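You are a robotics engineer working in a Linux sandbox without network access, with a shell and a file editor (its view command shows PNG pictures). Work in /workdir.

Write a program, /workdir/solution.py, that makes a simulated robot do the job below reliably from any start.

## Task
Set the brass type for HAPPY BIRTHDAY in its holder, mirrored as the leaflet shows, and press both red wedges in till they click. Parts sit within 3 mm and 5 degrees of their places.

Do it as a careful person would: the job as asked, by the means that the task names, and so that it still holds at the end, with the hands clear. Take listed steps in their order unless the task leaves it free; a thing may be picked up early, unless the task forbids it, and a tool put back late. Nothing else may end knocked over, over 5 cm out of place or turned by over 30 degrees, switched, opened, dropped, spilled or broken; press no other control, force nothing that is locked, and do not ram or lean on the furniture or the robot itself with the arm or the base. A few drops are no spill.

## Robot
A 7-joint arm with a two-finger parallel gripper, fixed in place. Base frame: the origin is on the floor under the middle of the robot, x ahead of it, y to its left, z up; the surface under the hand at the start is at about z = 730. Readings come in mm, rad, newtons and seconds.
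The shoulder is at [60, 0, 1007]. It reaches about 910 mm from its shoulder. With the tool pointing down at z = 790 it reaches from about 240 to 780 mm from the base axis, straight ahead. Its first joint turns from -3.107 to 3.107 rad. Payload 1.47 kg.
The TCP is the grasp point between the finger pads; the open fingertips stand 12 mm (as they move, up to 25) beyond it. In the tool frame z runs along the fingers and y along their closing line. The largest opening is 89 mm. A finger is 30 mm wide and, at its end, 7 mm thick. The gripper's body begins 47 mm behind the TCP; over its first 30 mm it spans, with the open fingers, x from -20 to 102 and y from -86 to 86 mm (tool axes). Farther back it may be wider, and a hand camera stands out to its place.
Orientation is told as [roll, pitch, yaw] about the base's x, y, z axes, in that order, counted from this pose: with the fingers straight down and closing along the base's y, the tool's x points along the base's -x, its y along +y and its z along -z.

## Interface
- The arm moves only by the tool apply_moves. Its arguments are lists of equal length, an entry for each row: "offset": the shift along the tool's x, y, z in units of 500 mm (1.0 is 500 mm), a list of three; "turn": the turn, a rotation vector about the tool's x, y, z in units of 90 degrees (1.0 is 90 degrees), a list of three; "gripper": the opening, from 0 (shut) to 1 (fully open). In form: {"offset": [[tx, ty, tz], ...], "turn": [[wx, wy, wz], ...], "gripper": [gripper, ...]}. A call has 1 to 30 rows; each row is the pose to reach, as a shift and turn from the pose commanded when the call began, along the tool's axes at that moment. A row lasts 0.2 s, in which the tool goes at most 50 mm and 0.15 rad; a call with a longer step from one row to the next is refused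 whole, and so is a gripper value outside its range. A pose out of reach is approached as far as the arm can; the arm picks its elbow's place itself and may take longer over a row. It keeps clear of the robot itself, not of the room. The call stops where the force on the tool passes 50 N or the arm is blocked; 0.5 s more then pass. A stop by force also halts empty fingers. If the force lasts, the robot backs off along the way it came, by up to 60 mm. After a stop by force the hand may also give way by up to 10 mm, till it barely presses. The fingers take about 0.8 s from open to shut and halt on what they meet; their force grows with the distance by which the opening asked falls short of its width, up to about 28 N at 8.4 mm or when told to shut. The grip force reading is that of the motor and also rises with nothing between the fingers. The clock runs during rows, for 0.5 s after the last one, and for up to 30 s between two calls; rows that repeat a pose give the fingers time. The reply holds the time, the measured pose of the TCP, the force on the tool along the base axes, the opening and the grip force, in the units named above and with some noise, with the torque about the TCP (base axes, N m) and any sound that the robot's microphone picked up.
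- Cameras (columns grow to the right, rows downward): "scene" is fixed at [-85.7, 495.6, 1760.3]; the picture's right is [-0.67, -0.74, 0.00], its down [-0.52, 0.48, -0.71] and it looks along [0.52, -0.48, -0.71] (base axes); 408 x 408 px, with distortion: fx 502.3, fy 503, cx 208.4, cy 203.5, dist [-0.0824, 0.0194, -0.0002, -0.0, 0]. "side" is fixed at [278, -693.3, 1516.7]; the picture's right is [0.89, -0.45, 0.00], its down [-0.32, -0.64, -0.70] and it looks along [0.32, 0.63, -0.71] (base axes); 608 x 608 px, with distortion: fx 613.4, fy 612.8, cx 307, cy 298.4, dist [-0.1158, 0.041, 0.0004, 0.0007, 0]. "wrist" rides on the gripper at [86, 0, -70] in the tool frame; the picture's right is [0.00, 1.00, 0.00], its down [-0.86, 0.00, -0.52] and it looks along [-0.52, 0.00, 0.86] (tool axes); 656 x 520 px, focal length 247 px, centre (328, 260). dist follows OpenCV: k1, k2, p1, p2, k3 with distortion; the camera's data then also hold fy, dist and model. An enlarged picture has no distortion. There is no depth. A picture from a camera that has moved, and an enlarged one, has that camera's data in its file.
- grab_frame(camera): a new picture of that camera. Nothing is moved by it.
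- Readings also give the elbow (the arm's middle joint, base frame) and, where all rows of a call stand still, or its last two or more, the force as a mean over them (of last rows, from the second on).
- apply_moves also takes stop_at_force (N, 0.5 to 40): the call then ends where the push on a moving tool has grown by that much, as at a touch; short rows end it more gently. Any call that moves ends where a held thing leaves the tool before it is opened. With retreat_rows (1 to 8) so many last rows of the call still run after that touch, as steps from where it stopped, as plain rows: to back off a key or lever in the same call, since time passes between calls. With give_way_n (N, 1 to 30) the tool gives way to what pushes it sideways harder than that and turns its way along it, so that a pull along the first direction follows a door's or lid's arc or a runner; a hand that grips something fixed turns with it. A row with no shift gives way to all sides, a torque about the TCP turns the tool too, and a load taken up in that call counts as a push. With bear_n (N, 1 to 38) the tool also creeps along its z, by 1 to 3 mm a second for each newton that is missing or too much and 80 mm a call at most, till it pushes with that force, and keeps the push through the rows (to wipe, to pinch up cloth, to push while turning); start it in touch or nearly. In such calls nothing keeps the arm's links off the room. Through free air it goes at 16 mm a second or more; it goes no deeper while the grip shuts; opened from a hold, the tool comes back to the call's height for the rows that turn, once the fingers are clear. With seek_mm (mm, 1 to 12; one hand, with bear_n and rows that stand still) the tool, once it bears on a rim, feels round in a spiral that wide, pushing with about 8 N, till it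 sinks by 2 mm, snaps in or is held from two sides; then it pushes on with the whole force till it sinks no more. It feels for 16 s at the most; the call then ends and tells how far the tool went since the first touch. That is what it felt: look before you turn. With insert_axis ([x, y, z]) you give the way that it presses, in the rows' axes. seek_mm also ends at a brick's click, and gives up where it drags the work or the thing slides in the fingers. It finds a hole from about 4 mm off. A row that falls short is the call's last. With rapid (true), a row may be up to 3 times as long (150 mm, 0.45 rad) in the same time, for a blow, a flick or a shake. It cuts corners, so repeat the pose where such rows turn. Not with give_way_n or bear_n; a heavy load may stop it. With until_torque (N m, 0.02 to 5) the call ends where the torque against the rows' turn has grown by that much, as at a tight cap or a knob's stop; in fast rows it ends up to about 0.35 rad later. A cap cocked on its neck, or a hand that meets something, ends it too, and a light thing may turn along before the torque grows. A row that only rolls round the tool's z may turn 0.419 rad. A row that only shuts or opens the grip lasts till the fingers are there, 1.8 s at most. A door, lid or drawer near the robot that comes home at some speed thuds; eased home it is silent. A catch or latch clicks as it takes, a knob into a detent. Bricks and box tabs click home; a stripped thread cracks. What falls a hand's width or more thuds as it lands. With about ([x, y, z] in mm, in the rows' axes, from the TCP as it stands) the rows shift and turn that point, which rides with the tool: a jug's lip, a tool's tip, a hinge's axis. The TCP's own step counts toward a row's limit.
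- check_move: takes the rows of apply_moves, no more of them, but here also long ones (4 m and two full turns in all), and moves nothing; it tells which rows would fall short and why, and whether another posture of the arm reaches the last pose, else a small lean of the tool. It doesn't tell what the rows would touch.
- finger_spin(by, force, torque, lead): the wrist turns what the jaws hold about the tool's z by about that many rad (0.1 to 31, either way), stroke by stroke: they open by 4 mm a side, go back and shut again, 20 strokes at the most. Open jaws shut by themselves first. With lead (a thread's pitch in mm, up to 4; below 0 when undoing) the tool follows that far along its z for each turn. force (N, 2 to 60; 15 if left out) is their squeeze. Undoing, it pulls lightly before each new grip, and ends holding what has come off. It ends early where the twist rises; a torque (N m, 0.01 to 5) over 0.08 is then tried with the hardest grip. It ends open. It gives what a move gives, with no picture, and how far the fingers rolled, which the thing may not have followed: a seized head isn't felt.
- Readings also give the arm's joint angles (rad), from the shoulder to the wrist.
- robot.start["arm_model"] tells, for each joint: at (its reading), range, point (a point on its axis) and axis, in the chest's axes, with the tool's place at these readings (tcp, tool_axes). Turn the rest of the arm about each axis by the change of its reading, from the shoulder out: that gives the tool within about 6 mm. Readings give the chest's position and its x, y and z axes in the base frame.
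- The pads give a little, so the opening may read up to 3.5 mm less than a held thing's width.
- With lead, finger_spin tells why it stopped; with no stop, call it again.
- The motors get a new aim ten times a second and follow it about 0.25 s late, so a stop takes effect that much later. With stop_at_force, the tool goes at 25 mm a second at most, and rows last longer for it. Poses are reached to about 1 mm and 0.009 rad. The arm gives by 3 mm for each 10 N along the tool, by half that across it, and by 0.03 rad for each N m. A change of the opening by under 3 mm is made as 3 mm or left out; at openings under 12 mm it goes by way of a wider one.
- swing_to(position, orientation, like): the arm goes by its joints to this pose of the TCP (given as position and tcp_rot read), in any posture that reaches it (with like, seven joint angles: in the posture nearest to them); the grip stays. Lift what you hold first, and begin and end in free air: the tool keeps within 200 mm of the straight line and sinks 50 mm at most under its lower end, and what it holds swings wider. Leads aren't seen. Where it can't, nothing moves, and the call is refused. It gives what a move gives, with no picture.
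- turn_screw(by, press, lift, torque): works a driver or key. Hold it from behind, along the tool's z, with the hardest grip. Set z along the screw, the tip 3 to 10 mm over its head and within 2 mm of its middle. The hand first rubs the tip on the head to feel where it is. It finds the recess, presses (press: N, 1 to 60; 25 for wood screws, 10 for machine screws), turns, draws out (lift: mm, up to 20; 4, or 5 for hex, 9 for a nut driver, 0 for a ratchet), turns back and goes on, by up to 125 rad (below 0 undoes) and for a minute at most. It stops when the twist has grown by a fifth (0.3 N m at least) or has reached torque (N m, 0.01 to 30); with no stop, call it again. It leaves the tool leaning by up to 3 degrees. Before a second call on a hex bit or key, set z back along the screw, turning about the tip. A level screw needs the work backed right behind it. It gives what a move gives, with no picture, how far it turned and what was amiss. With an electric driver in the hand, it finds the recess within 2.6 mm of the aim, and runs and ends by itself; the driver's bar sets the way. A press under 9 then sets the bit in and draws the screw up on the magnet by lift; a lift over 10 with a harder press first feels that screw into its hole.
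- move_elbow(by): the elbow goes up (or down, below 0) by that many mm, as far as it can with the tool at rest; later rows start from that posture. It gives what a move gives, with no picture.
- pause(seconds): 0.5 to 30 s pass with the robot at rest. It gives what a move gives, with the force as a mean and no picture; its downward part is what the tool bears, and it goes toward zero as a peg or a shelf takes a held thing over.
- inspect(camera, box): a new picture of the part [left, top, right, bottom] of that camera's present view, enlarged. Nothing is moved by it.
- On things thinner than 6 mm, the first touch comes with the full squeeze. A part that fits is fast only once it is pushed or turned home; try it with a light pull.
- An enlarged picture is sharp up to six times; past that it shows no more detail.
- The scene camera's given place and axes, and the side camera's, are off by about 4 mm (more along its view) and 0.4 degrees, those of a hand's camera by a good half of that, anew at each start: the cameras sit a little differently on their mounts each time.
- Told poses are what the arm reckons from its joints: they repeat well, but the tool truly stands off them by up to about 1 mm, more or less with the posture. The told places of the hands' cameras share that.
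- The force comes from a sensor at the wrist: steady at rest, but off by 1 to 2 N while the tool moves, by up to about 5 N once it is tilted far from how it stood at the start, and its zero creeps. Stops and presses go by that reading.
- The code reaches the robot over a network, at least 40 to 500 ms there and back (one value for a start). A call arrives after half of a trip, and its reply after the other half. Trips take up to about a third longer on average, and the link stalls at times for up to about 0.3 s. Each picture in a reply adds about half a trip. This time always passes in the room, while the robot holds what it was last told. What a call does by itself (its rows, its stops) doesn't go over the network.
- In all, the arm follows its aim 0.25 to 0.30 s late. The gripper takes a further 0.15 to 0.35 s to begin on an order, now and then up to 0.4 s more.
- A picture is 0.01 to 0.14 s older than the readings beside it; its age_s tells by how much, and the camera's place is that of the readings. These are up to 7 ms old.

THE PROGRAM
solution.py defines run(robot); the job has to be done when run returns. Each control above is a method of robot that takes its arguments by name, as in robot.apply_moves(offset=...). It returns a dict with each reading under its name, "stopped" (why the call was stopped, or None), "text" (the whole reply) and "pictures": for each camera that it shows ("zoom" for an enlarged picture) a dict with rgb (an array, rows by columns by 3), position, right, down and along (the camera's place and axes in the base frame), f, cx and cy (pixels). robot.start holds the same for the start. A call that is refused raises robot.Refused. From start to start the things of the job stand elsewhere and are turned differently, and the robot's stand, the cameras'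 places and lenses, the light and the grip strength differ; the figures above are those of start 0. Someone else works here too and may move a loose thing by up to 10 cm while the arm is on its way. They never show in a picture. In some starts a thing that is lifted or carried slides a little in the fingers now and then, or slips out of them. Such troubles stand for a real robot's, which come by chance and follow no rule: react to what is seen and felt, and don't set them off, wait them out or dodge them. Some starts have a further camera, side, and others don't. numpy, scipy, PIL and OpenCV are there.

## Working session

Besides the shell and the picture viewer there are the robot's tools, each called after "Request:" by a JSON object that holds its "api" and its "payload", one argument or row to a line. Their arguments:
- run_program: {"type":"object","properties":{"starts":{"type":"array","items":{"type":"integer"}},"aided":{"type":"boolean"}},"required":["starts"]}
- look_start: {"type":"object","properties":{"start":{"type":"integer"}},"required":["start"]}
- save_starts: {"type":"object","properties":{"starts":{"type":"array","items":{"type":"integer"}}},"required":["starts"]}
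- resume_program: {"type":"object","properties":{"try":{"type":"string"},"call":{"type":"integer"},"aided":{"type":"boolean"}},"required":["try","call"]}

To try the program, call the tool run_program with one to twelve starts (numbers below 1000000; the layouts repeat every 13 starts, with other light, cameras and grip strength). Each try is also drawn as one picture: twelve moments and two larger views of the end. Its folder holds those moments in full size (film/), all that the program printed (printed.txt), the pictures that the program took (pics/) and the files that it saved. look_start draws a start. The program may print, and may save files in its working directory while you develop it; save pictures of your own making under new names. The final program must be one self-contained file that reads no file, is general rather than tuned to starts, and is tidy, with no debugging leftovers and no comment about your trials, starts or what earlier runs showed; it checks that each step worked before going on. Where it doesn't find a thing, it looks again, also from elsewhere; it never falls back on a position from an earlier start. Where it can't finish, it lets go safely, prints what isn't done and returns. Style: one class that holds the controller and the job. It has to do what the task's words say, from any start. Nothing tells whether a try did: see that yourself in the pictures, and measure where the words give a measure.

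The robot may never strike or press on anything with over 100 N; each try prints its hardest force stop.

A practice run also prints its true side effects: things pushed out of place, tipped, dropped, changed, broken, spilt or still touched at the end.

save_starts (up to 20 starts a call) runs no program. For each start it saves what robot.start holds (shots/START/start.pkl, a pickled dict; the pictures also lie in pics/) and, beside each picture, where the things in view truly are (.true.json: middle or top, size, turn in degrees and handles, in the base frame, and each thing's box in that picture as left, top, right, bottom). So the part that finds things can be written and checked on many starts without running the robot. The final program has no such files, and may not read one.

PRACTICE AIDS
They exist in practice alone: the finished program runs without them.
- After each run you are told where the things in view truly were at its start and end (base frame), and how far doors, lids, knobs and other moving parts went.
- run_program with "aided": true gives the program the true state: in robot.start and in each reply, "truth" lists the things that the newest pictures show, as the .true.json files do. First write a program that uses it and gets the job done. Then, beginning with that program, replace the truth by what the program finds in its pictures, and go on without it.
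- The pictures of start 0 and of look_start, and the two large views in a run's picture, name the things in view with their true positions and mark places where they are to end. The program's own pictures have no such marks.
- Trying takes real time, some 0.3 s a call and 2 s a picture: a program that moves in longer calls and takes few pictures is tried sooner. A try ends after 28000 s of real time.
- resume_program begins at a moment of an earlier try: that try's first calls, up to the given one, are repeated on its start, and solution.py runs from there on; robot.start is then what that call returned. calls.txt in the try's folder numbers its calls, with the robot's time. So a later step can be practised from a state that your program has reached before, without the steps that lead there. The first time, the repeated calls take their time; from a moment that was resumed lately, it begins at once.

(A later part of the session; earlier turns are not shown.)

```bash
cd /workdir && cat src/a_head.py src/b_arm.py
```

```text
"""Sets the brass type for HAPPY BIRTHDAY in its holder and locks both rows with the red wedges.

Lengths are in mm and poses are 4x4 matrices in the base frame. In a part's own frame x runs along
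its row, y points to the head of its letter and z to its face. The holder's frame has the same axes
as the parts that are set in it, and lies in the middle of its rim.
"""
import itertools
from types import SimpleNamespace as Record

import cv2
import numpy as np
from scipy.spatial.transform import Rotation

ROWS = ("*HAPPY*", "BIRTHDAY")
WEDGE = "wedge"

# Body width and mirrored outline (in 0.1 mm, counters after the bars) of each kind of type.
GLYPHS = {
    "*": (27.2, "111,0 42,18 78,78 18,42 0,111 -18,42 -78,78 -42,18 -111,0 -42,-18 -78,-78 -18,-42 "
                "0,-111 18,-42 78,-78 42,-18"),
    "A": (21.5, "-20,102 -85,-83 -100,-89 -100,-102 -17,-102 -17,-89 -37,-84 -21,-37 49,-37 64,-84 "
                "43,-88 43,-102 100,-102 100,-89 86,-83 22,102 | 13,65 41,-15 -14,-15"),
    "B": (19.5, "89,102 -24,102 -49,96 -68,83 -76,67 -76,42 -66,24 -46,8 -78,-7 -89,-28 -89,-58 "
                "-73,-85 -57,-94 -27,-102 89,-102 89,-88 65,-83 65,84 89,89 | 19,-5 19,-82 -15,-82 "
                "-37,-69 -41,-45 -37,-18 -20,-5 | 18,82 18,17 -15,17 -27,34 -27,67 -11,82"),
    "D": (20.7, "96,102 -17,102 -51,92 -74,75 -92,40 -97,-2 -92,-40 -67,-82 -41,-97 -17,-102 96,-102 "
                "96,-89 73,-83 73,84 96,89 | 25,82 25,-81 -13,-81 -32,-69 -42,-49 -46,-14 -46,30 "
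                "-36,57 -23,72 -6,82"),
    "E": (17.9, "82,102 -72,102 -72,50 -55,50 -51,82 15,82 15,13 -28,13 -32,33 -48,33 -48,-29 -33,-29 "
                "-27,-8 15,-8 15,-81 -59,-81 -67,-44 -83,-44 -79,-102 82,-102 82,-88 60,-83 60,84 82,89"),
    "H": (20.9, "-97,102 -97,89 -76,84 -76,-84 -97,-89 -97,-102 -11,-102 -11,-89 -32,-84 -32,-7 32,-7 "
                "32,-84 11,-89 11,-102 97,-102 97,-89 76,-84 76,84 97,89 97,102 11,102 11,89 32,84 "
                "32,13 -32,13 -32,84 -11,89 -11,102"),
    "I": (12.0, "-53,102 -53,89 -27,84 -27,-84 -53,-89 -53,-102 53,-102 53,-89 27,-84 27,84 53,89 53,102"),
    "K": (21.5, "-83,102 -83,90 -61,83 -10,27 -84,-84 -98,-88 -98,-102 -41,-102 21,-7 34,-20 34,-84 "
                "11,-89 11,-102 98,-102 98,-89 76,-84 76,84 98,89 98,102 13,102 13,89 34,84 34,9 "
                "-37,85 -24,89 -24,102"),
    "P": (18.3, "85,102 -32,102 -60,91 -78,73 -85,50 -83,17 -64,-10 -43,-21 12,-22 12,-84 -20,-89 "
                "-20,-102 83,-102 83,-89 61,-84 61,84 85,89 | 12,82 12,-3 -19,0 -34,20 -34,61 -26,75 "
                "-11,82"),
    "R": (19.9, "92,102 -5,102 -32,96 -51,83 -62,59 -62,28 -55,8 -32,-15 -73,-82 -92,-89 -92,-102 "
                "-36,-102 11,-16 29,-16 29,-84 9,-89 9,-102 92,-102 92,-89 72,-84 72,84 92,89 | -6,81 "
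                "28,81 28,4 0,4 -17,17 -21,48 -16,72"),
    "T": (19.0, "-89,102 -89,44 -73,44 -68,81 -22,81 -22,-84 -50,-89 -50,-102 50,-102 50,-89 22,-84 "
                "22,81 68,81 73,44 89,44 89,102"),
    "Y": (20.4, "97,102 2,102 2,89 24,84 -15,8 -53,84 -32,89 -32,102 -97,102 -97,89 -77,83 -25,-22 "
                "-25,-84 -54,-89 -54,-102 49,-102 49,-89 21,-84 21,-24 76,83 97,89"),
}
TYPE_HALF_DEPTH, TYPE_HALF_HEIGHT, RELIEF = 12.5, 10.3, 2.6
WEDGE_LEVELS = ((-10, 3.85, 11.5), (-3.1, 6.85, 12.5), (9, 6.85, 12.5), (10, 5.85, 11.5))

TABLE_GUESS = 730.0
BOARD_HALF = np.array([330.0, 125.0, 4.5])
HOLDER_HALF = np.array([95.0, 43.2, 9.0])
CHANNEL_HALF, CHANNEL_DEPTH, ROW_OFFSET = (85.0, 13.15), 10.0, 22.15
LEAFLET_HALF_WIDTH, LEAFLET_HEIGHT, LEAFLET_LEAN = 210.0, 300.0, 25.0
WOOD_MINUS_MAT = np.array([0.35, -0.09], np.float32)

FULL_OPENING = 89.0
HOVER = 55.0
FREE = (3, 3, 3, 0.2, 0.2, 0.2)

UP = np.array([0.0, 0.0, 1.0])
DOWNWARD = np.diag([-1.0, 1.0, -1.0])
CORNERS = np.array(list(itertools.product((-1.0, 1.0), repeat=3)))
QUARTER_TURNS = Rotation.create_group("O").as_matrix().round()
BENCH_GRID = np.stack(np.meshgrid(np.arange(100.0, 1000, 4), np.arange(-800.0, 800, 4), 0.0, indexing="ij"), -1)[:, :, 0]


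def unit(v):
    return v / np.maximum(np.linalg.norm(v, axis=-1, keepdims=True), 1e-9)


def ramp(x, zero, one):
    return np.clip((x - zero) / (one - zero), 0, 1)


def rot(vector):
    return Rotation.from_rotvec(vector).as_matrix()


def spin(axis, degrees):
    return rot(np.eye(3)[axis] * np.radians(degrees))


def rotvec(R):
    return Rotation.from_matrix(R).as_rotvec()


def pose(R=np.eye(3), p=(0, 0, 0)):
    T = np.eye(4)
    T[:3, :3], T[:3, 3] = R, p
    return T


def shifted(T, by):
    return pose(T[:3, :3], T[:3, 3] + by)


def inv(T):
    return pose(T[:3, :3].T, -T[:3, :3].T @ T[:3, 3])


def moved(T, points):
    return np.asarray(points, float) @ T[:3, :3].T + T[:3, 3]


def attitude(yaw, tilt=0.0):
    """Tool axes; at yaw 180 the camera is on the far side, and a positive tilt lifts that side."""
    return spin(2, yaw) @ spin(1, tilt) @ DOWNWARD


def difference(A, B):
    """The distance and the angle in degrees between two poses."""
    return np.linalg.norm(A[:3, 3] - B[:3, 3]), np.degrees(np.linalg.norm(rotvec(A[:3, :3].T @ B[:3, :3])))


def turn_between(a, b):
    axis = np.cross(a, b)
    return rot(unit(axis) * np.arctan2(np.linalg.norm(axis), a @ b))


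def box(low, high):
    """A box as the matrix that maps CORNERS to its corners."""
    return pose(np.diag(np.abs(np.subtract(high, low)) / 2), np.add(high, low) / 2)


def gaps(movers, obstacles, shifts=np.zeros((1, 3))):
    """The least distance between two sets of boxes for each shift of the first, by separating axes."""
    a, b = np.broadcast_arrays(movers[:, None, :3, :3].swapaxes(2, 3), obstacles[None, :, :3, :3].swapaxes(2, 3))
    edges = np.concatenate([a, b], 2).reshape(-1, 6, 3)
    across = np.cross(edges[:, :3, None], edges[:, None, 3:]).reshape(-1, 9, 3) + 1e-6
    axes = unit(np.concatenate([edges, across], 1))
    extent = np.abs(axes @ edges.swapaxes(1, 2)).sum(2)
    apart = axes @ (movers[:, None, :3, 3] - obstacles[None, :, :3, 3]).reshape(-1, 3, 1)
    nominal = (np.abs(apart[..., 0]) - extent).max(1)
    near = nominal <= max(nominal.min(), np.linalg.norm(shifts, axis=1).max() + 20)
    return (np.abs(apart[near] + axes[near] @ shifts.T) - extent[near, :, None]).max(1).min(0)


def fingertip(opening):
    """How far the fingers reach beyond the TCP."""
    return np.sqrt(55 ** 2 - (opening / 2 - 9.035) ** 2) - 30.04


def fingers(narrow, wide):
    """The space that the fingers sweep between two openings, as boxes in the tool frame."""
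    tip, inner, outer = fingertip(narrow), narrow / 2, wide / 2
    links = ((15.2, 7, -25, tip), (8, 14, -25, tip - 8.5), (14, 50, -70, -25))
    return np.array([box((-x, side * inner, back), (x, side * (outer + thickness), front))
                     for x, thickness, back, front in links for side in (1, -1)])


def hand(narrow, wide):
    """The fingers, the gripper's body, the camera with its bracket, and the wrist."""
    camera = pose(spin(1, -31), (91, 0, -82.7)) @ box((-13, -15, -13), (13, 15, 13))
    rest = [box((-37, -52, -150), (37, 52, -47)), box((0, -15, -105), (85, 15, -78)),
            box((-57, -25, -120), (-34, 25, -82)), box((-48, -48, -290), (48, 48, -150))]
    return np.concatenate([fingers(narrow, wide), [camera], rest])


def solid(levels):
    """A convex body from its rectangular sections (z, half x, half y); its top is the last face."""
    points = np.array([(a * x, b * y, z) for z, x, y in levels for a, b in ((1, 1), (-1, 1), (-1, -1), (1, -1))])
    top = len(points) - 4
    sides = [(k + i, k + (i + 1) % 4, k + 4 + (i + 1) % 4, k + 4 + i) for k in range(0, top, 4) for i in range(4)]
    faces = np.array([(3, 2, 1, 0)] + sides + [range(top, top + 4)])
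    owner = {(face[i], face[(i + 1) % 4]): k for k, face in enumerate(faces) for i in range(4)}
    edges = np.array([edge for edge in owner if edge[0] < edge[1]])
    left, right = np.array([(owner[a, b], owner[b, a]) for a, b in edges]).T
    normals = unit(np.cross(points[faces[:, 2]] - points[faces[:, 0]], points[faces[:, 3]] - points[faces[:, 1]]))
    return Record(points=points, faces=faces, edges=edges, left=left, right=right, normals=normals)


def new_part(label, T, half=None):
    """A wedge, a piece of type, or (label None) a piece of type that has not been read yet."""
    if label == WEDGE:
        body = solid(WEDGE_LEVELS)
    else:
        x, y, z = half if label is None else (GLYPHS[label][0] / 2, TYPE_HALF_DEPTH, TYPE_HALF_HEIGHT)
        body = solid([(-z, x - 1, y - 1), (1 - z, x, y), (z, x, y)])
    half = body.points.max(0)
    return Record(label=label, pose=T, body=body, half=half, hull=box(-half, half + UP * RELIEF * (label != WEDGE)),
                  paint="red" if label == WEDGE else "brass", score=0.0, likeness=None,
                  flat=False, staged=False, studied=False)


def outlines(label):
    return [np.array([p.split(",") for p in ring.split()], float) / 10 for ring in GLYPHS[label][1].split("|")]


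def pieces(segments, length):
    """Cuts line segments into pieces of about the given length."""
    cuts = [np.linspace(a, b, max(1, round(np.linalg.norm(np.subtract(b, a)) / length)) + 1) for a, b in segments]
    return np.array([pair for cut in cuts for pair in zip(cut[:-1], cut[1:])]).reshape(-1, 2, 3)


def rim(half_x, half_y, z=0.0):
    ring = np.array([(half_x, half_y, z), (-half_x, half_y, z), (-half_x, -half_y, z), (half_x, -half_y, z)])
    return list(zip(ring, np.roll(ring, -1, 0)))


def silhouette(shape, eye, face_shows=True, least=0.0):
    """The edges that bound a body as seen from a point, and how squarely each face is seen."""
    facing = (unit(eye - shape.points[shape.faces[:, 0]]) * shape.normals).sum(1)
    facing[-1] = facing[-1] if face_shows else -1
    segments, left, right = shape.points[shape.edges], facing[shape.left], facing[shape.right]
    return np.r_[segments[(left > least) & (right <= 0)], segments[(right > least) & (left <= 0), ::-1]], facing


def project(view, points):
    local = (points - view.pose[:3, 3]) @ view.pose[:3, :3]
    return view.centre + view.f * local[..., :2] / np.maximum(local[..., 2:], 1)


def sample(image, pixels):
    grid = pixels.reshape(len(pixels), -1, 2).astype(np.float32)
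    values = cv2.remap(image, grid, None, cv2.INTER_LINEAR, borderMode=cv2.BORDER_REPLICATE)
    return values.reshape(pixels.shape[:-1] + image.shape[2:])


def blank(image, view, boxes, margin=1.5):
    """Zeroes the part of a picture that boxes cover."""
    for B in boxes:
        corners = moved(B, CORNERS * (1 + margin / np.linalg.norm(B[:3, :3], axis=0)))
        if moved(inv(view.pose), corners)[:, 2].max() > 20:
            pixels = project(view, corners).clip(-30000, 30000).round().astype(np.int32)
            cv2.fillConvexPoly(image, cv2.convexHull(pixels), 0)
    return image


def chroma(rgb):
    """Log ratios of red and blue to green, which neither shade nor exposure change."""
    logs = np.log(cv2.GaussianBlur(rgb.astype(np.float32), (0, 0), 0.8) + 4)
    return logs[..., [0, 2]] - logs[..., 1:2]


class Typesetter:
    """The controller and the job. A step that fails raises RuntimeError and is tried afresh."""

    def __init__(self, robot):
        self.robot, self.reading = robot, robot.start
        self.aim, self.opening = self.measured(), FULL_OPENING
        self.arm = {name: np.array(value) for name, value in robot.start["arm_model"].items()}
        self.chest = pose(np.array(robot.start["chest axes"]).T, robot.start["chest position"])
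        self.shoulder = moved(self.chest, self.arm["point"][0])
        self.mount = pose(spin(1, -31.1) @ spin(2, 90), (85.7, 0, -70.2))
        self.rng = np.random.default_rng(0)
        self.stencils = {label: self.stencil(label) for label in GLYPHS}
        self.wood = self.board = self.holder = self.leaflet = None
        self.bench = self.spots = None
        self.parts, self.held, self.grip = [], None, None
        self.intent, self.shunned = pose(), []
        self.rows = [self.lay_out(text, y) for text, y in zip(ROWS, (ROW_OFFSET, -ROW_OFFSET))]
        self.slots = [slot for row in self.rows for slot in row[:-1]] + [row[-1] for row in self.rows]
        self.current = self.slots[0]

    # ---------------------------------------------------------------- the arm

    def measured(self):
        return pose(Rotation.from_euler("xyz", self.reading["tcp_rot"]).as_matrix() @ DOWNWARD, self.reading["position"])

    def forward(self, q):
        """The tool's pose, and the joints' places and axes, at given joint angles."""
        T, points, axes = self.chest, [], []
        turns = rot(self.arm["axis"] * (q - self.arm["at"])[:, None])
        for R, point, axis in zip(turns, self.arm["point"], self.arm["axis"]):
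            points.append(moved(T, point))
            axes.append(T[:3, :3] @ axis)
            T = T @ pose(R, point - R @ point)
        return T @ pose(self.arm["tool_axes"].T, self.arm["tcp"]), np.array(points), np.array(axes)

    def bearing(self, p):
        return np.arctan2(p[1] - self.shoulder[1], p[0] - self.shoulder[0])

    def rest_attitude(self, p, z):
        """The tool's axes with the last joint at about the middle of its range."""
        return turn_between(-UP, z) @ attitude(180 + np.degrees(self.bearing(p)))

    def twist(self, T):
        R = self.rest_attitude(T[:3, 3], T[:3, 2]).T @ T[:3, :3]
        return np.arctan2(R[1, 0], R[0, 0])

    def posture(self, T):
        """Joint angles that reach a pose with the elbow up and the wrist in the clear, or None."""
        q = np.array([self.bearing(T[:3, 3]), 0.5, 0, 1.7, 0, 0.9, self.twist(T)])
        low, high = self.arm["range"].T + [[0.1], [-0.1]]
        low[3:6], high[4], weight = (0.5, -1.9, 0.15), 1.9, np.array([1, 1, 0.2, 1, 1, 1, 1])
        for _ in range(30):
            tool, points, axes = self.forward(q)
            error = np.r_[(T[:3, 3] - tool[:3, 3]) / 300, rotvec(T[:3, :3] @ tool[:3, :3].T)]
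            if np.abs(error).max() < 2e-3:
                return q if points[5, 2] > TABLE_GUESS + 120 and abs(q[2]) < 0.6 else None
            J = np.r_[np.cross(axes, tool[:3, 3] - points).T / 300, axes.T] * weight
            step = weight * (J.T @ np.linalg.solve(J @ J.T + 1e-3 * np.eye(6), error))
            q = np.clip(q + step / max(1, np.abs(step).max() / 0.4), low, high)
        return None

    def reaches(self, *poses):
        return all(self.posture(T) is not None for T in poses)

    def line(self, A, B, step=40.0):
        """Poses along the straight way from A to B that never wind the wrist past its stop."""
        a, b = self.twist(A), self.twist(B)
        lean = np.arccos(np.clip(A[:3, 2] @ B[:3, 2], -1, 1))
        angle = np.hypot(abs(b - a - self.bearing(B[:3, 3]) + self.bearing(A[:3, 3])), lean) + 0.3 * lean
        count = int(np.ceil(max(difference(A, B)[0] / step, angle * 340 / step, 1)))
        path = []
        for s in np.arange(1, count + 1) / count:
            p, z = (1 - s) * A[:3, 3] + s * B[:3, 3], unit((1 - s) * A[:3, 2] + s * B[:3, 2])
            path.append(pose(self.rest_attitude(p, z) @ rot(UP * ((1 - s) * a + s * b)), p))
        return path

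    def follow(self, path, opening=None, **options):
        """Runs through poses, one a row; tells whether the last one was reached."""
        self.opening = self.opening if opening is None else opening
        for first in range(0, len(path), 30):
            rows = [inv(self.aim) @ T for T in path[first:first + 30]]
            self.reading = self.robot.apply_moves(offset=[(T[:3, 3] / 500).tolist() for T in rows],
                                                  turn=[(rotvec(T[:3, :3]) / (np.pi / 2)).tolist() for T in rows],
                                                  gripper=[float(min(self.opening / FULL_OPENING, 1))] * len(rows),
                                                  **options)
            self.aim = path[first:first + 30][-1]
            distance, angle = difference(self.aim, self.measured())
            if self.reading["stopped"] or distance > 4 or angle > 2.5:
                self.aim = self.measured()
                return False
        return True

    def move(self, path, opening=None):
        if not self.follow(path + path[-1:], opening):
            raise RuntimeError(f"the arm stopped on its way ({self.reading['stopped']})")

    def feel(self, goal, force=8.0):
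        """Goes straight to a pose, slowly at the end, unless it meets something; tells how far it fell short."""
        way = difference(self.aim, goal)[0]
        near = shifted(goal, (self.aim - goal)[:3, 3] * min(1, 6 / max(way, 1)))
        self.follow(self.line(self.aim, near, 20)[:None if way > 6 else 0] + self.line(near, goal, 2) + [goal], stop_at_force=force)
        return difference(self.measured(), goal)[0]

    def set_opening(self, opening):
        self.follow([self.aim] * 2, opening)

    def swing(self, T):
        orientation = Rotation.from_matrix(T[:3, :3] @ DOWNWARD).as_euler("xyz")
        self.reading = self.robot.swing_to(position=T[:3, 3].tolist(), orientation=orientation.tolist(),
                                           like=self.posture(T).tolist())
        self.aim = T

    def unwind(self):
        """Draws the hand up and in, and takes the arm by its joints to its usual posture."""
        raised = shifted(self.aim, UP * np.clip(TABLE_GUESS + 250 - self.aim[2, 3], 0, 80))
        p = self.shoulder + 440 * unit((self.aim[:3, 3] - self.shoulder) * (1, 1, 0)) - 30 * UP
        clear = pose(self.rest_attitude(p, -UP), p)
        self.follow(self.line(self.aim, raised) + self.line(raised, pose(raised[:3, :3], p)))
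        self.swing(clear)

    def mend_posture(self):
        """Undoes the drift of the elbow and of the wrist that long moves bring about."""
        q = np.array(self.reading["joint angles"])
        sideways = unit(np.cross(UP, self.forward(q)[1][5] - self.shoulder))
        if abs(q[2]) > 1.4 or abs(q[4]) > 2 or q[5] < 0:
            self.unwind()
        elif abs(sideways @ (self.reading["elbow"] - self.shoulder)) > 50:
            self.reading = self.robot.move_elbow(by=300)

    def travel(self, goal, opening=None):
        """Goes to a pose by the shortest way that keeps the hand and its load clear of everything."""
        if self.held is None:
            self.mend_posture()
            movers = hand(*sorted((self.reading["width"], self.opening if opening is None else opening)))
        else:
            movers = np.r_[hand(self.reading["width"], self.reading["width"]), [inv(self.grip) @ self.held.hull]]
        obstacles = self.obstacles(self.held)

        def room(T):
            return gaps(T @ movers, obstacles)[0]

        def aside(T, up, inward):
            outward = (T[:3, 3] - self.shoulder) * (1, 1, 0)
            if inward < 200:
                return shifted(T, up * UP - inward * unit(outward))
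            p = T[:3, 3] + up * UP - outward + 500 * unit(outward)
            return pose(self.rest_attitude(p, -UP) @ rot(UP * self.twist(T)), p)

        needed, doubtful = min(room(self.aim), room(goal), 15) - 1, []
        detours = ((0, 0), (15, 0), (50, 0), (30, 70), (120, 120), (100, 200))
        for first, last in sorted(itertools.product(detours, repeat=2), key=np.sum):
            stops = [self.aim] + [aside(T, *by) for T, by in ((self.aim, first), (goal, last)) if any(by)] + [goal]
            legs = list(zip(stops, stops[1:]))
            if all(room(T) > needed for leg in legs for T in self.line(*leg, 14)):
                path = [T for leg in legs for T in self.line(*leg) + [leg[1]]]
                if self.reaches(*path[::3]):
                    return self.move(path[:-1], opening)
                doubtful.append(path)
        if not doubtful:
            raise RuntimeError("no clear way")
        return self.move(doubtful[-1][:-1], opening)
```

```bash
cd /workdir && cat src/c_eye.py src/d_fit.py
```

```text
    # ---------------------------------------------------------------- the hand camera

    def picture(self, window=None):
        """A picture of the hand camera, or of a window of it enlarged, placed by the tool's pose."""
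        if window is None:
            shot = self.robot.grab_frame(camera="wrist")["pictures"]["wrist"]
        else:
            shot = self.robot.inspect(camera="wrist", box=[int(edge) for edge in window])["pictures"]["zoom"]
        return self.view_of(shot)

    def view_of(self, shot):
        return Record(rgb=shot["rgb"], pose=self.measured() @ self.mount, f=shot["f"],
                      centre=np.array([shot["cx"], shot["cy"]]) - 0.5)

    def mask(self, view):
        """Marks the part of a picture that the hand does not hide."""
        view.clear = np.pad(np.ones(np.subtract(view.rgb.shape[:2], 2), np.float32), 1)
        view.clear[max(0, int(view.centre[1] + 0.68 * view.f)):] = 0
        blank(view.clear, view, self.measured() @ fingers(self.reading["width"], self.reading["width"]), 0.5)
        return view

    def close_up(self, points):
        """An enlarged picture that holds the given points."""
        whole = self.view_of(self.robot.start["pictures"]["wrist"])
        pixels, size = project(whole, points), np.array(whole.rgb.shape[1::-1])
        low, high = pixels.min(0).clip(0, size - 40), pixels.max(0).clip(40, size)
        return self.mask(self.picture(np.r_[low, high]))

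    def mosaic(self, zoom=2.9):
        """The camera's view, enlarged, and sharp wherever it shows brass or red on the bench."""
        plain = self.classify(self.mask(self.picture()))
        paint = np.maximum(plain.brass, plain.red) * self.on_bench(plain)
        rgb = cv2.resize(plain.rgb[:430], None, fx=zoom, fy=zoom)
        view = Record(rgb=rgb, pose=plain.pose, f=plain.f * zoom, centre=(plain.centre + 0.5) * zoom - 0.5)
        for left, top in itertools.product((0, 215, 430), (0, 160, 260)):
            if paint[top + 70 * (top > 160):top + 170, left:left + 226].sum() > 25:
                tile = self.picture((left, top, left + 226, top + 170))
                scale = view.f / tile.f
                warp = np.c_[np.eye(2) * scale, view.centre - scale * tile.centre]
                sharp = cv2.warpAffine(tile.rgb, warp, rgb.shape[1::-1])
                inside = cv2.warpAffine(np.full(tile.rgb.shape[:2], 255, np.uint8), warp, rgb.shape[1::-1]) == 255
                gain = np.median(rgb[inside][::50] / (sharp[inside][::50] + 0.5), 0)
                rgb[inside] = np.clip(sharp[inside] * gain, 0, 255)
        return self.classify(self.mask(view))

    def eye_at(self, eye, R):
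        return pose(R, eye - R @ self.mount[:3, 3])

    def calibrate(self):
        """Finds how the camera sits on its mount from the outlines of the open fingers."""
        edges = np.array([((15.1, 52, 8), (15.1, 52, 2)), ((-9, 45, 12), (9, 45, 12)),
                          ((-16, 45, -22), (-16, 45, 6))])
        edges = pieces(np.r_[edges, edges[:, ::-1] * (1, -1, 1)], 4)
        for aside in (0, 120, -120):
            self.travel(pose(self.board[:3, :3] @ attitude(270, 14), moved(self.board, (aside, -120, 135))), FULL_OPENING)
            views = [self.classify(self.picture((left, 285, left + 170, 420))) for left in (100, 386)]
            for view in views:
                view.clear = np.pad(np.ones(np.subtract(view.light.shape, 2), np.float32), 1)
            fit = self.align(self.measured(), views, lambda T, view: [(view.light, edges, True)], (6, 4, 2, 1, 0.5, 0.5),
                             (4, 4, 4, 0.015, 0.015, 0.015))
            if fit.match > 0.7:
                self.mount = inv(fit.pose) @ views[0].pose
                return
        raise RuntimeError("the camera does not show the fingers where they belong")

    # ---------------------------------------------------------------- fitting models to pictures

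    def classify(self, view):
        """Adds the maps that the fits work on; colours count relative to the board's wood."""
        redder, bluer = cv2.split(chroma(view.rgb) - self.wood)
        view.light = cv2.GaussianBlur(view.rgb.astype(np.float32).mean(2), (0, 0), 0.7)
        view.brass = ramp(-bluer, 0.14, 0.4)
        view.red = ramp(redder + 0.7 * bluer, 0.22, 0.5)
        view.grey = ramp(bluer - redder, 0.05, 0.4)
        view.warm = ramp(redder, -0.3, -0.05)
        return view

    def align(self, T, views, marks, reaches, freedom, axes=np.eye(3), drift=0.01):
        """Moves a model until its edges lie on the edges in the pictures.

        marks(T, view) lists (map, segments in the model's frame, sided); a sided edge has the
        higher values on its left. freedom holds the expected errors of shift and turn along the
        given axes and of stretch, drift that of each picture's own place. The result holds the
        pose, the stretch, each picture's drift in pixels and the share of the edges that match.
        """
        start, x = T, np.zeros(9 + 2 * len(views))
        stiffness = 1 / np.r_[freedom, np.zeros(9 - len(freedom)), np.full(2 * len(views), drift)].clip(1e-5) ** 2
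        scales = [view.f / ((T[:3, 3] - view.pose[:3, 3]) @ view.pose[:3, 2]) for view in views]
        match = 0.0
        for reach in reaches:
            rows = []
            for k, (view, scale) in enumerate(zip(views, scales)):
                for image, segments, sided in marks(T, view):
                    if not len(segments):
                        continue
                    local = segments * (1 + x[6:9])
                    ends = project(view, moved(T, local)) + x[9 + 2 * k:11 + 2 * k] * scale
                    normal, miss, weight, found = self.find_edges(view, image, ends, reach * scale, sided)
                    middle = moved(T, local.mean(1))
                    ray = moved(inv(view.pose), middle)
                    pull = np.c_[normal, -(normal * ray[:, :2]).sum(1) / ray[:, 2]] @ view.pose[:3, :3].T
                    pull *= view.f / scale / ray[:, 2:]
                    slide = np.zeros((len(pull), 2 * len(views)))
                    slide[:, 2 * k:2 * k + 2] = normal
                    rows.append(np.c_[pull @ axes, np.cross(middle - T[:3, 3], pull) @ axes,
                                      pull @ T[:3, :3] * segments.mean(1), slide, miss / scale, weight / scale, found])
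            if not rows:
                break
            table = np.concatenate(rows)
            J, (miss, weight, found) = table[:, :-3], table[:, -3:].T
            step = np.zeros_like(x)
            for tolerance in np.maximum(reach / np.arange(1, 7), 0.25):
                trust = 4 * weight * found / (1 + ((miss - J @ step) / tolerance) ** 2) ** 2
                step = np.linalg.solve(J.T @ (J * trust[:, None]) + np.diag(stiffness), J.T @ (trust * miss) - stiffness * x)
            x += step
            T = pose(rot(axes @ x[3:6]) @ start[:3, :3], start[:3, 3] + axes @ x[:3])
            match = (weight * found * np.exp(-((miss - J @ step) / 0.5) ** 2)).sum() / max(weight.sum(), 30)
        return Record(pose=T, stretch=1 + x[6:9], drifts=x[9:].reshape(-1, 2) * np.c_[scales], match=match)

    @staticmethod
    def find_edges(view, image, ends, reach, sided):
        """For each line piece: its normal, the way to the best edge, its length and the edge's strength."""
        along = ends[:, 1] - ends[:, 0]
        normal = unit(along[:, ::-1] * [1, -1])
        offsets = np.arange(-np.ceil(reach) - 2, np.ceil(reach) + 2.1, 0.5)
        spots = ends[:, :1] + along[:, None] * np.linspace(0.15, 0.85, 5)[:, None]
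        profile = sample(image, spots[:, :, None] + normal[:, None, None] * offsets[:, None]).mean(1)
        rise = (profile[:, 4:] - profile[:, :-4]) / np.maximum(profile.mean(1, keepdims=True), 0.5)
        rise, offsets = rise if sided else np.abs(rise), offsets[2:-2]
        peak = np.argmax(rise * np.exp(-0.5 * (offsets / reach) ** 2), 1).clip(1, len(offsets) - 2)
        before, best, after = (rise[np.arange(len(rise)), peak + k] for k in (-1, 0, 1))
        miss = offsets[peak] + 0.25 * np.clip((before - after) / np.minimum(before - 2 * best + after, -1e-6), -2, 2)
        length = np.linalg.norm(along, axis=1) * (sample(view.clear, spots).min(1) > 0.99)
        return normal, miss, length, ramp(best, 0.03, 0.25)

    @staticmethod
    def part_marks(part, body=True):
        """The edges of a part that can show: its painted outline, its creases and its letter."""
        shape = part.body
        segments = shape.points[shape.edges]
        long = np.linalg.norm(segments[:, 1] - segments[:, 0], axis=1) > 8
        letter = np.zeros((0, 2, 3))
        if part.label in GLYPHS:
            rings = [np.c_[ring, np.full(len(ring), part.half[2] + RELIEF)] for ring in outlines(part.label)]
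            letter = pieces([pair for ring in rings for pair in zip(ring, np.roll(ring, -1, 0))], 5)

        def marks(T, view):
            eye = moved(inv(T), view.pose[:3, 3])
            found = [(view.light, letter, True)] if unit(eye - part.half * UP)[2] > 0.25 else []
            if body:
                border, facing = silhouette(shape, eye, part.label == WEDGE, 0 if part.label == WEDGE else 0.25)
                creases = (np.minimum(facing[shape.left], facing[shape.right]) > 0.3) & long
                found += [(getattr(view, part.paint), pieces(border, 7), True),
                          (view.light, pieces(segments[creases], 7), False)]
            return found
        return marks

    def search(self, place, views, paint, flat, storey):
        """Evolves poses near a place, a storey above the ground, until a body best covers the unexplained paint."""
        part = new_part(WEDGE if paint == "red" else None, pose(), (10, TYPE_HALF_DEPTH, TYPE_HALF_HEIGHT))
        shape, rng, count = part.body, self.rng, 900
        loops = np.eye(len(shape.faces))[shape.right] - np.eye(len(shape.faces))[shape.left]
        spots = np.linspace(0.125, 0.875, 4, dtype=np.float32)[:, None]
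        crops = []
        for view in views:
            zoom = 2 * ((place - view.pose[:3, 3]) @ view.pose[:3, 2]) / view.f
            warp = np.c_[np.eye(2) * zoom, 100 - zoom * project(view, place)]
            evidence = cv2.GaussianBlur(cv2.warpAffine(view.evidence, warp, (200, 200)), (0, 0), 1)
            crops.append(Record(pose=view.pose, f=view.f * zoom, centre=warp @ np.r_[view.centre, 1],
                                sums=np.cumsum(evidence, 1) - evidence / 2))

        def rate(centre, R, width):
            points = (shape.points * np.c_[width, np.ones((len(R), 2))][:, None]) @ R.transpose(0, 2, 1)
            if flat:
                centre[:, 2] = self.level(centre) + storey - points[..., 2].min(1)
            points += centre[:, None]
            covered = area = 0
            for crop in crops:
                pixels = project(crop, points).astype(np.float32)
                a, b = pixels[:, shape.edges[:, 0]], pixels[:, shape.edges[:, 1]]
                drop = (b - a)[..., 1] / 4
                size = np.maximum(((a + b)[..., 0] / 2 * drop) @ loops, 0)
                sums = sample(crop.sums, a[:, :, None] + (b - a)[:, :, None] * spots).mean(2)
                covered, area = covered + (size > 0) * ((sums * drop) @ loops), area + size
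            total = covered.sum(1)
            if paint == "brass":
                total -= 1.5 * covered[:, -1] + 0.5 * area[:, -1]
            sunk = np.maximum(self.level(points, 2) + storey - points[..., 2] - 1, 0)
            return total / len(crops) - 3 * (sunk ** 2).sum(1)

        centre = place + rng.normal(size=(count, 3)) * [7, 7, 5]
        centre[::2, 2] += self.level(centre[::2], -5) + storey + 12 - place[2]
        R = rot(UP * rng.uniform(0, 7, (count, 1))) @ rng.choice(QUARTER_TURNS, count) if flat else \
            Rotation.from_quat(rng.normal(size=(count, 4))).as_matrix()
        width = np.ones(count)
        scores = rate(centre, R, width)
        for parents, children, size in [(50, 16, 1)] * 2 + [(24, 24, 0.7)] * 3 + [(10, 40, 0.4)] * 4 + [(4, 70, 0.2)] * 5:
            chosen = np.repeat(np.argsort(-scores)[:parents], children)
            change = rng.normal(size=(len(chosen), 7)) * size * (rng.random((len(chosen), 7)) < 0.6)
            swapped = rng.random(len(chosen)) < 0.2
            change[::children], swapped[::children] = 0, False
            centre = centre[chosen] + 3 * change[:, :3]
            R = rot(0.15 * change[:, 3:6] * (UP if flat else 1)) @ R[chosen]
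            R[swapped] = R[swapped] @ rng.choice(QUARTER_TURNS, swapped.sum())
            width = np.clip(width[chosen] + 0.2 * change[:, 6] * (paint == "brass"), 0.58, 1.38)
            scores = rate(centre, R, width)
            best = scores.reshape(parents, children).argmax(1) + np.arange(parents) * children
            centre, R, width, scores = centre[best], R[best], width[best], scores[best]
        best = scores.argmax()
        return new_part(part.label, pose(R[best], centre[best]), part.half * [width[best], 1, 1])

    @staticmethod
    def face_picture(view, T, height, half, image=None):
        """The plane at a height of the model's frame, drawn at two pixels a mm."""
        x, y = np.meshgrid(np.arange(-half, half + 0.1, 0.5), np.arange(-half, half + 0.1, 0.5))
        return sample(view.light if image is None else image, project(view, moved(T, np.dstack([x, y, x * 0 + height]))))

    @staticmethod
    def stencil(label):
        image = np.zeros((47 * 8, 47 * 8), np.uint8)
        cv2.fillPoly(image, [(ring * 16 + 187.5).round().astype(np.int32) for ring in outlines(label)], 255)
        margin = max(0, 23 - int(GLYPHS[label][0]))
        image = cv2.resize(image.astype(np.float32), (47, 47), interpolation=cv2.INTER_AREA)
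        return cv2.GaussianBlur(image, (0, 0), 0.6)[:, margin:47 - margin]

    @staticmethod
    def facing(view, T):
        return unit(view.pose[:3, 3] - T[:3, 3]) @ T[:3, 2]

    def readings(self, block, views):
        """The likeliest letters on any side of an unread block, as parts."""
        guesses = []
        for turn in QUARTER_TURNS:
            side = block.pose @ pose(turn)
            height = np.abs(turn[:, 2]) @ block.half + RELIEF
            for view in sorted(views, key=lambda v: -self.facing(v, side))[:2]:
                if self.facing(view, side) < 0.35 or self.face_picture(view, side, height - RELIEF, 5, view.brass).mean() > 0.9:
                    continue
                for angle in (-10, 0, 10):
                    T = side @ pose(spin(2, angle))
                    picture = self.face_picture(view, T, height, 18)
                    for label, stencil in self.stencils.items():
                        _, score, _, corner = cv2.minMaxLoc(cv2.matchTemplate(picture, stencil, cv2.TM_CCOEFF_NORMED))
                        middle = (corner + (np.array(stencil.shape[::-1]) - 1) / 2) / 2 - 18
                        guesses.append((score, label, T @ pose(p=(*middle, height - RELIEF - TYPE_HALF_HEIGHT))))
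        best = {label: T for score, label, T in sorted(guesses, key=lambda guess: guess[0]) if score > 0.5}
        ranked = sorted(best, key=lambda label: -max(guess[0] for guess in guesses if guess[1] == label))
        return [new_part(label, best[label]) for label in ranked[:3]]

    def refine(self, part, views, reaches, freedom, axes=np.eye(3), body=True):
        """Fits a part's edges and scores the outcome from 0 to 1."""
        stretch = [0.1 * (part.label is None)] * 3 if len(views) > 1 else []
        fit = self.align(part.pose, views, self.part_marks(part, body), reaches, list(freedom) + stretch, axes,
                         0.4 if len(views) > 1 else 0.01)
        part = new_part(part.label, fit.pose, part.half * fit.stretch)
        part.score = fit.match
        if part.label in GLYPHS:
            likeness = []
            for view, drift in zip(views, fit.drifts):
                if self.facing(view, part.pose) > 0.35:
                    view = Record(pose=view.pose, f=view.f, centre=view.centre + drift, light=view.light)
                    picture = self.face_picture(view, part.pose, part.half[2] + RELIEF, 11.5)
                    stencil = self.stencils[part.label]
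                    margin = (47 - stencil.shape[1]) // 2
                    likeness.append(cv2.matchTemplate(picture[:, margin:47 - margin], stencil, cv2.TM_CCOEFF_NORMED).max())
            part.likeness = np.mean(sorted(likeness)[-2:]) if likeness else None
        return part

    def best_twin(self, part, views, freedom, margin=0.0):
        """Tries the turns under which a part looks nearly the same; one of them has to win by the margin."""
        turns = {WEDGE: ((0, 180), (0, 90), (0, -90)), "H": ((2, 180),), "*": ((2, 45), (2, 90), (2, -45))}
        twins = [self.refine(new_part(part.label, part.pose @ pose(spin(*turn))), views, (2.5, 1.5, 1, 0.7), freedom)
                 for turn in turns.get(part.label, ())]
        return max([part] + twins, key=lambda twin: twin.score + (twin.likeness or 0) + margin * (twin is part)
                   + 0.3 * (self.levelled(twin) is not None))

    def recognise(self, place, views, paint, storey=0.0):
        """Finds the pose of the part near a place, and its letter if that shows."""
        views = [view for view in views if self.sees(view, place)] or views
        blocks = [self.refine(self.search(place, views, paint, flat, storey), views, (2, 1.2, 0.8), FREE) for flat in (True, False)]
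        if blocks[1].score > blocks[0].score + 0.06:
            blocks.reverse()
        for block in blocks if paint == "brass" else ():
            read = [self.best_twin(self.refine(guess, views, (2.5, 1.5, 1, 0.7, 0.7), FREE), views, FREE)
                    for guess in self.readings(block, views)]
            read = [guess for guess in read if (guess.likeness or 0) > 0.7 and guess.score > np.clip(blocks[0].score - 0.1, 0.45, 0.78)]
            if read:
                return self.settle(max(read, key=lambda guess: guess.likeness + guess.score))
        return self.settle(self.best_twin(blocks[0], views, FREE))

    def levelled(self, part):
        """The exact pose of a part that plainly rests on one of its sides, else None."""
        axis = np.abs(part.pose[2, :3]).argmax()
        up = part.pose[:3, axis] * np.sign(part.pose[2, axis])
        floors = self.holder[2, 3] - np.array([0, CHANNEL_DEPTH, 2 * HOLDER_HALF[2], 2 * HOLDER_HALF[2] + 2 * BOARD_HALF[2]])
        if part.label != WEDGE and part.pose[2, 2] < -0.7:
            floors = np.r_[floors, floors + RELIEF]
        drop = min(floors + part.half[axis] - part.pose[2, 3], key=abs)
        if up[2] < np.cos(np.radians(6)) or abs(drop) > 2.5:
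            return None
        return pose(turn_between(up, UP) @ part.pose[:3, :3], part.pose[:3, 3] + UP * drop)

    def settle(self, part):
        levelled = self.levelled(part)
        if levelled is not None:
            part.pose = levelled
        part.flat = levelled is not None
        return part

    @staticmethod
    def sees(view, point):
        return sample(view.clear, project(view, point + CORNERS * 5)[None]).mean() > 0.7

    def level(self, points, inset=0.0):
        """The height of the mat, the board, the holder or the set type under points."""
        def over(T, half, middle=(0, 0)):
            return (np.abs((points - T[:3, 3]) @ T[:3, :2] - middle) < half).all(-1)

        height = self.board[2, 3] + BOARD_HALF[2] * (2 * over(self.board, BOARD_HALF[:2] - inset) - 1)
        height += 2 * HOLDER_HALF[2] * over(self.holder, HOLDER_HALF[:2] - inset)
        for row in self.rows:
            y, half = row[0].place[1, 3], sum(slot.part.half[0] for slot in row if slot.filled)
            height -= CHANNEL_DEPTH * over(self.holder, np.add(CHANNEL_HALF, inset), (0, y))
            height += (2 * TYPE_HALF_HEIGHT + RELIEF) * over(self.holder, (half - inset, TYPE_HALF_DEPTH - inset), (CHANNEL_HALF[0] - half, y))
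        return height
```

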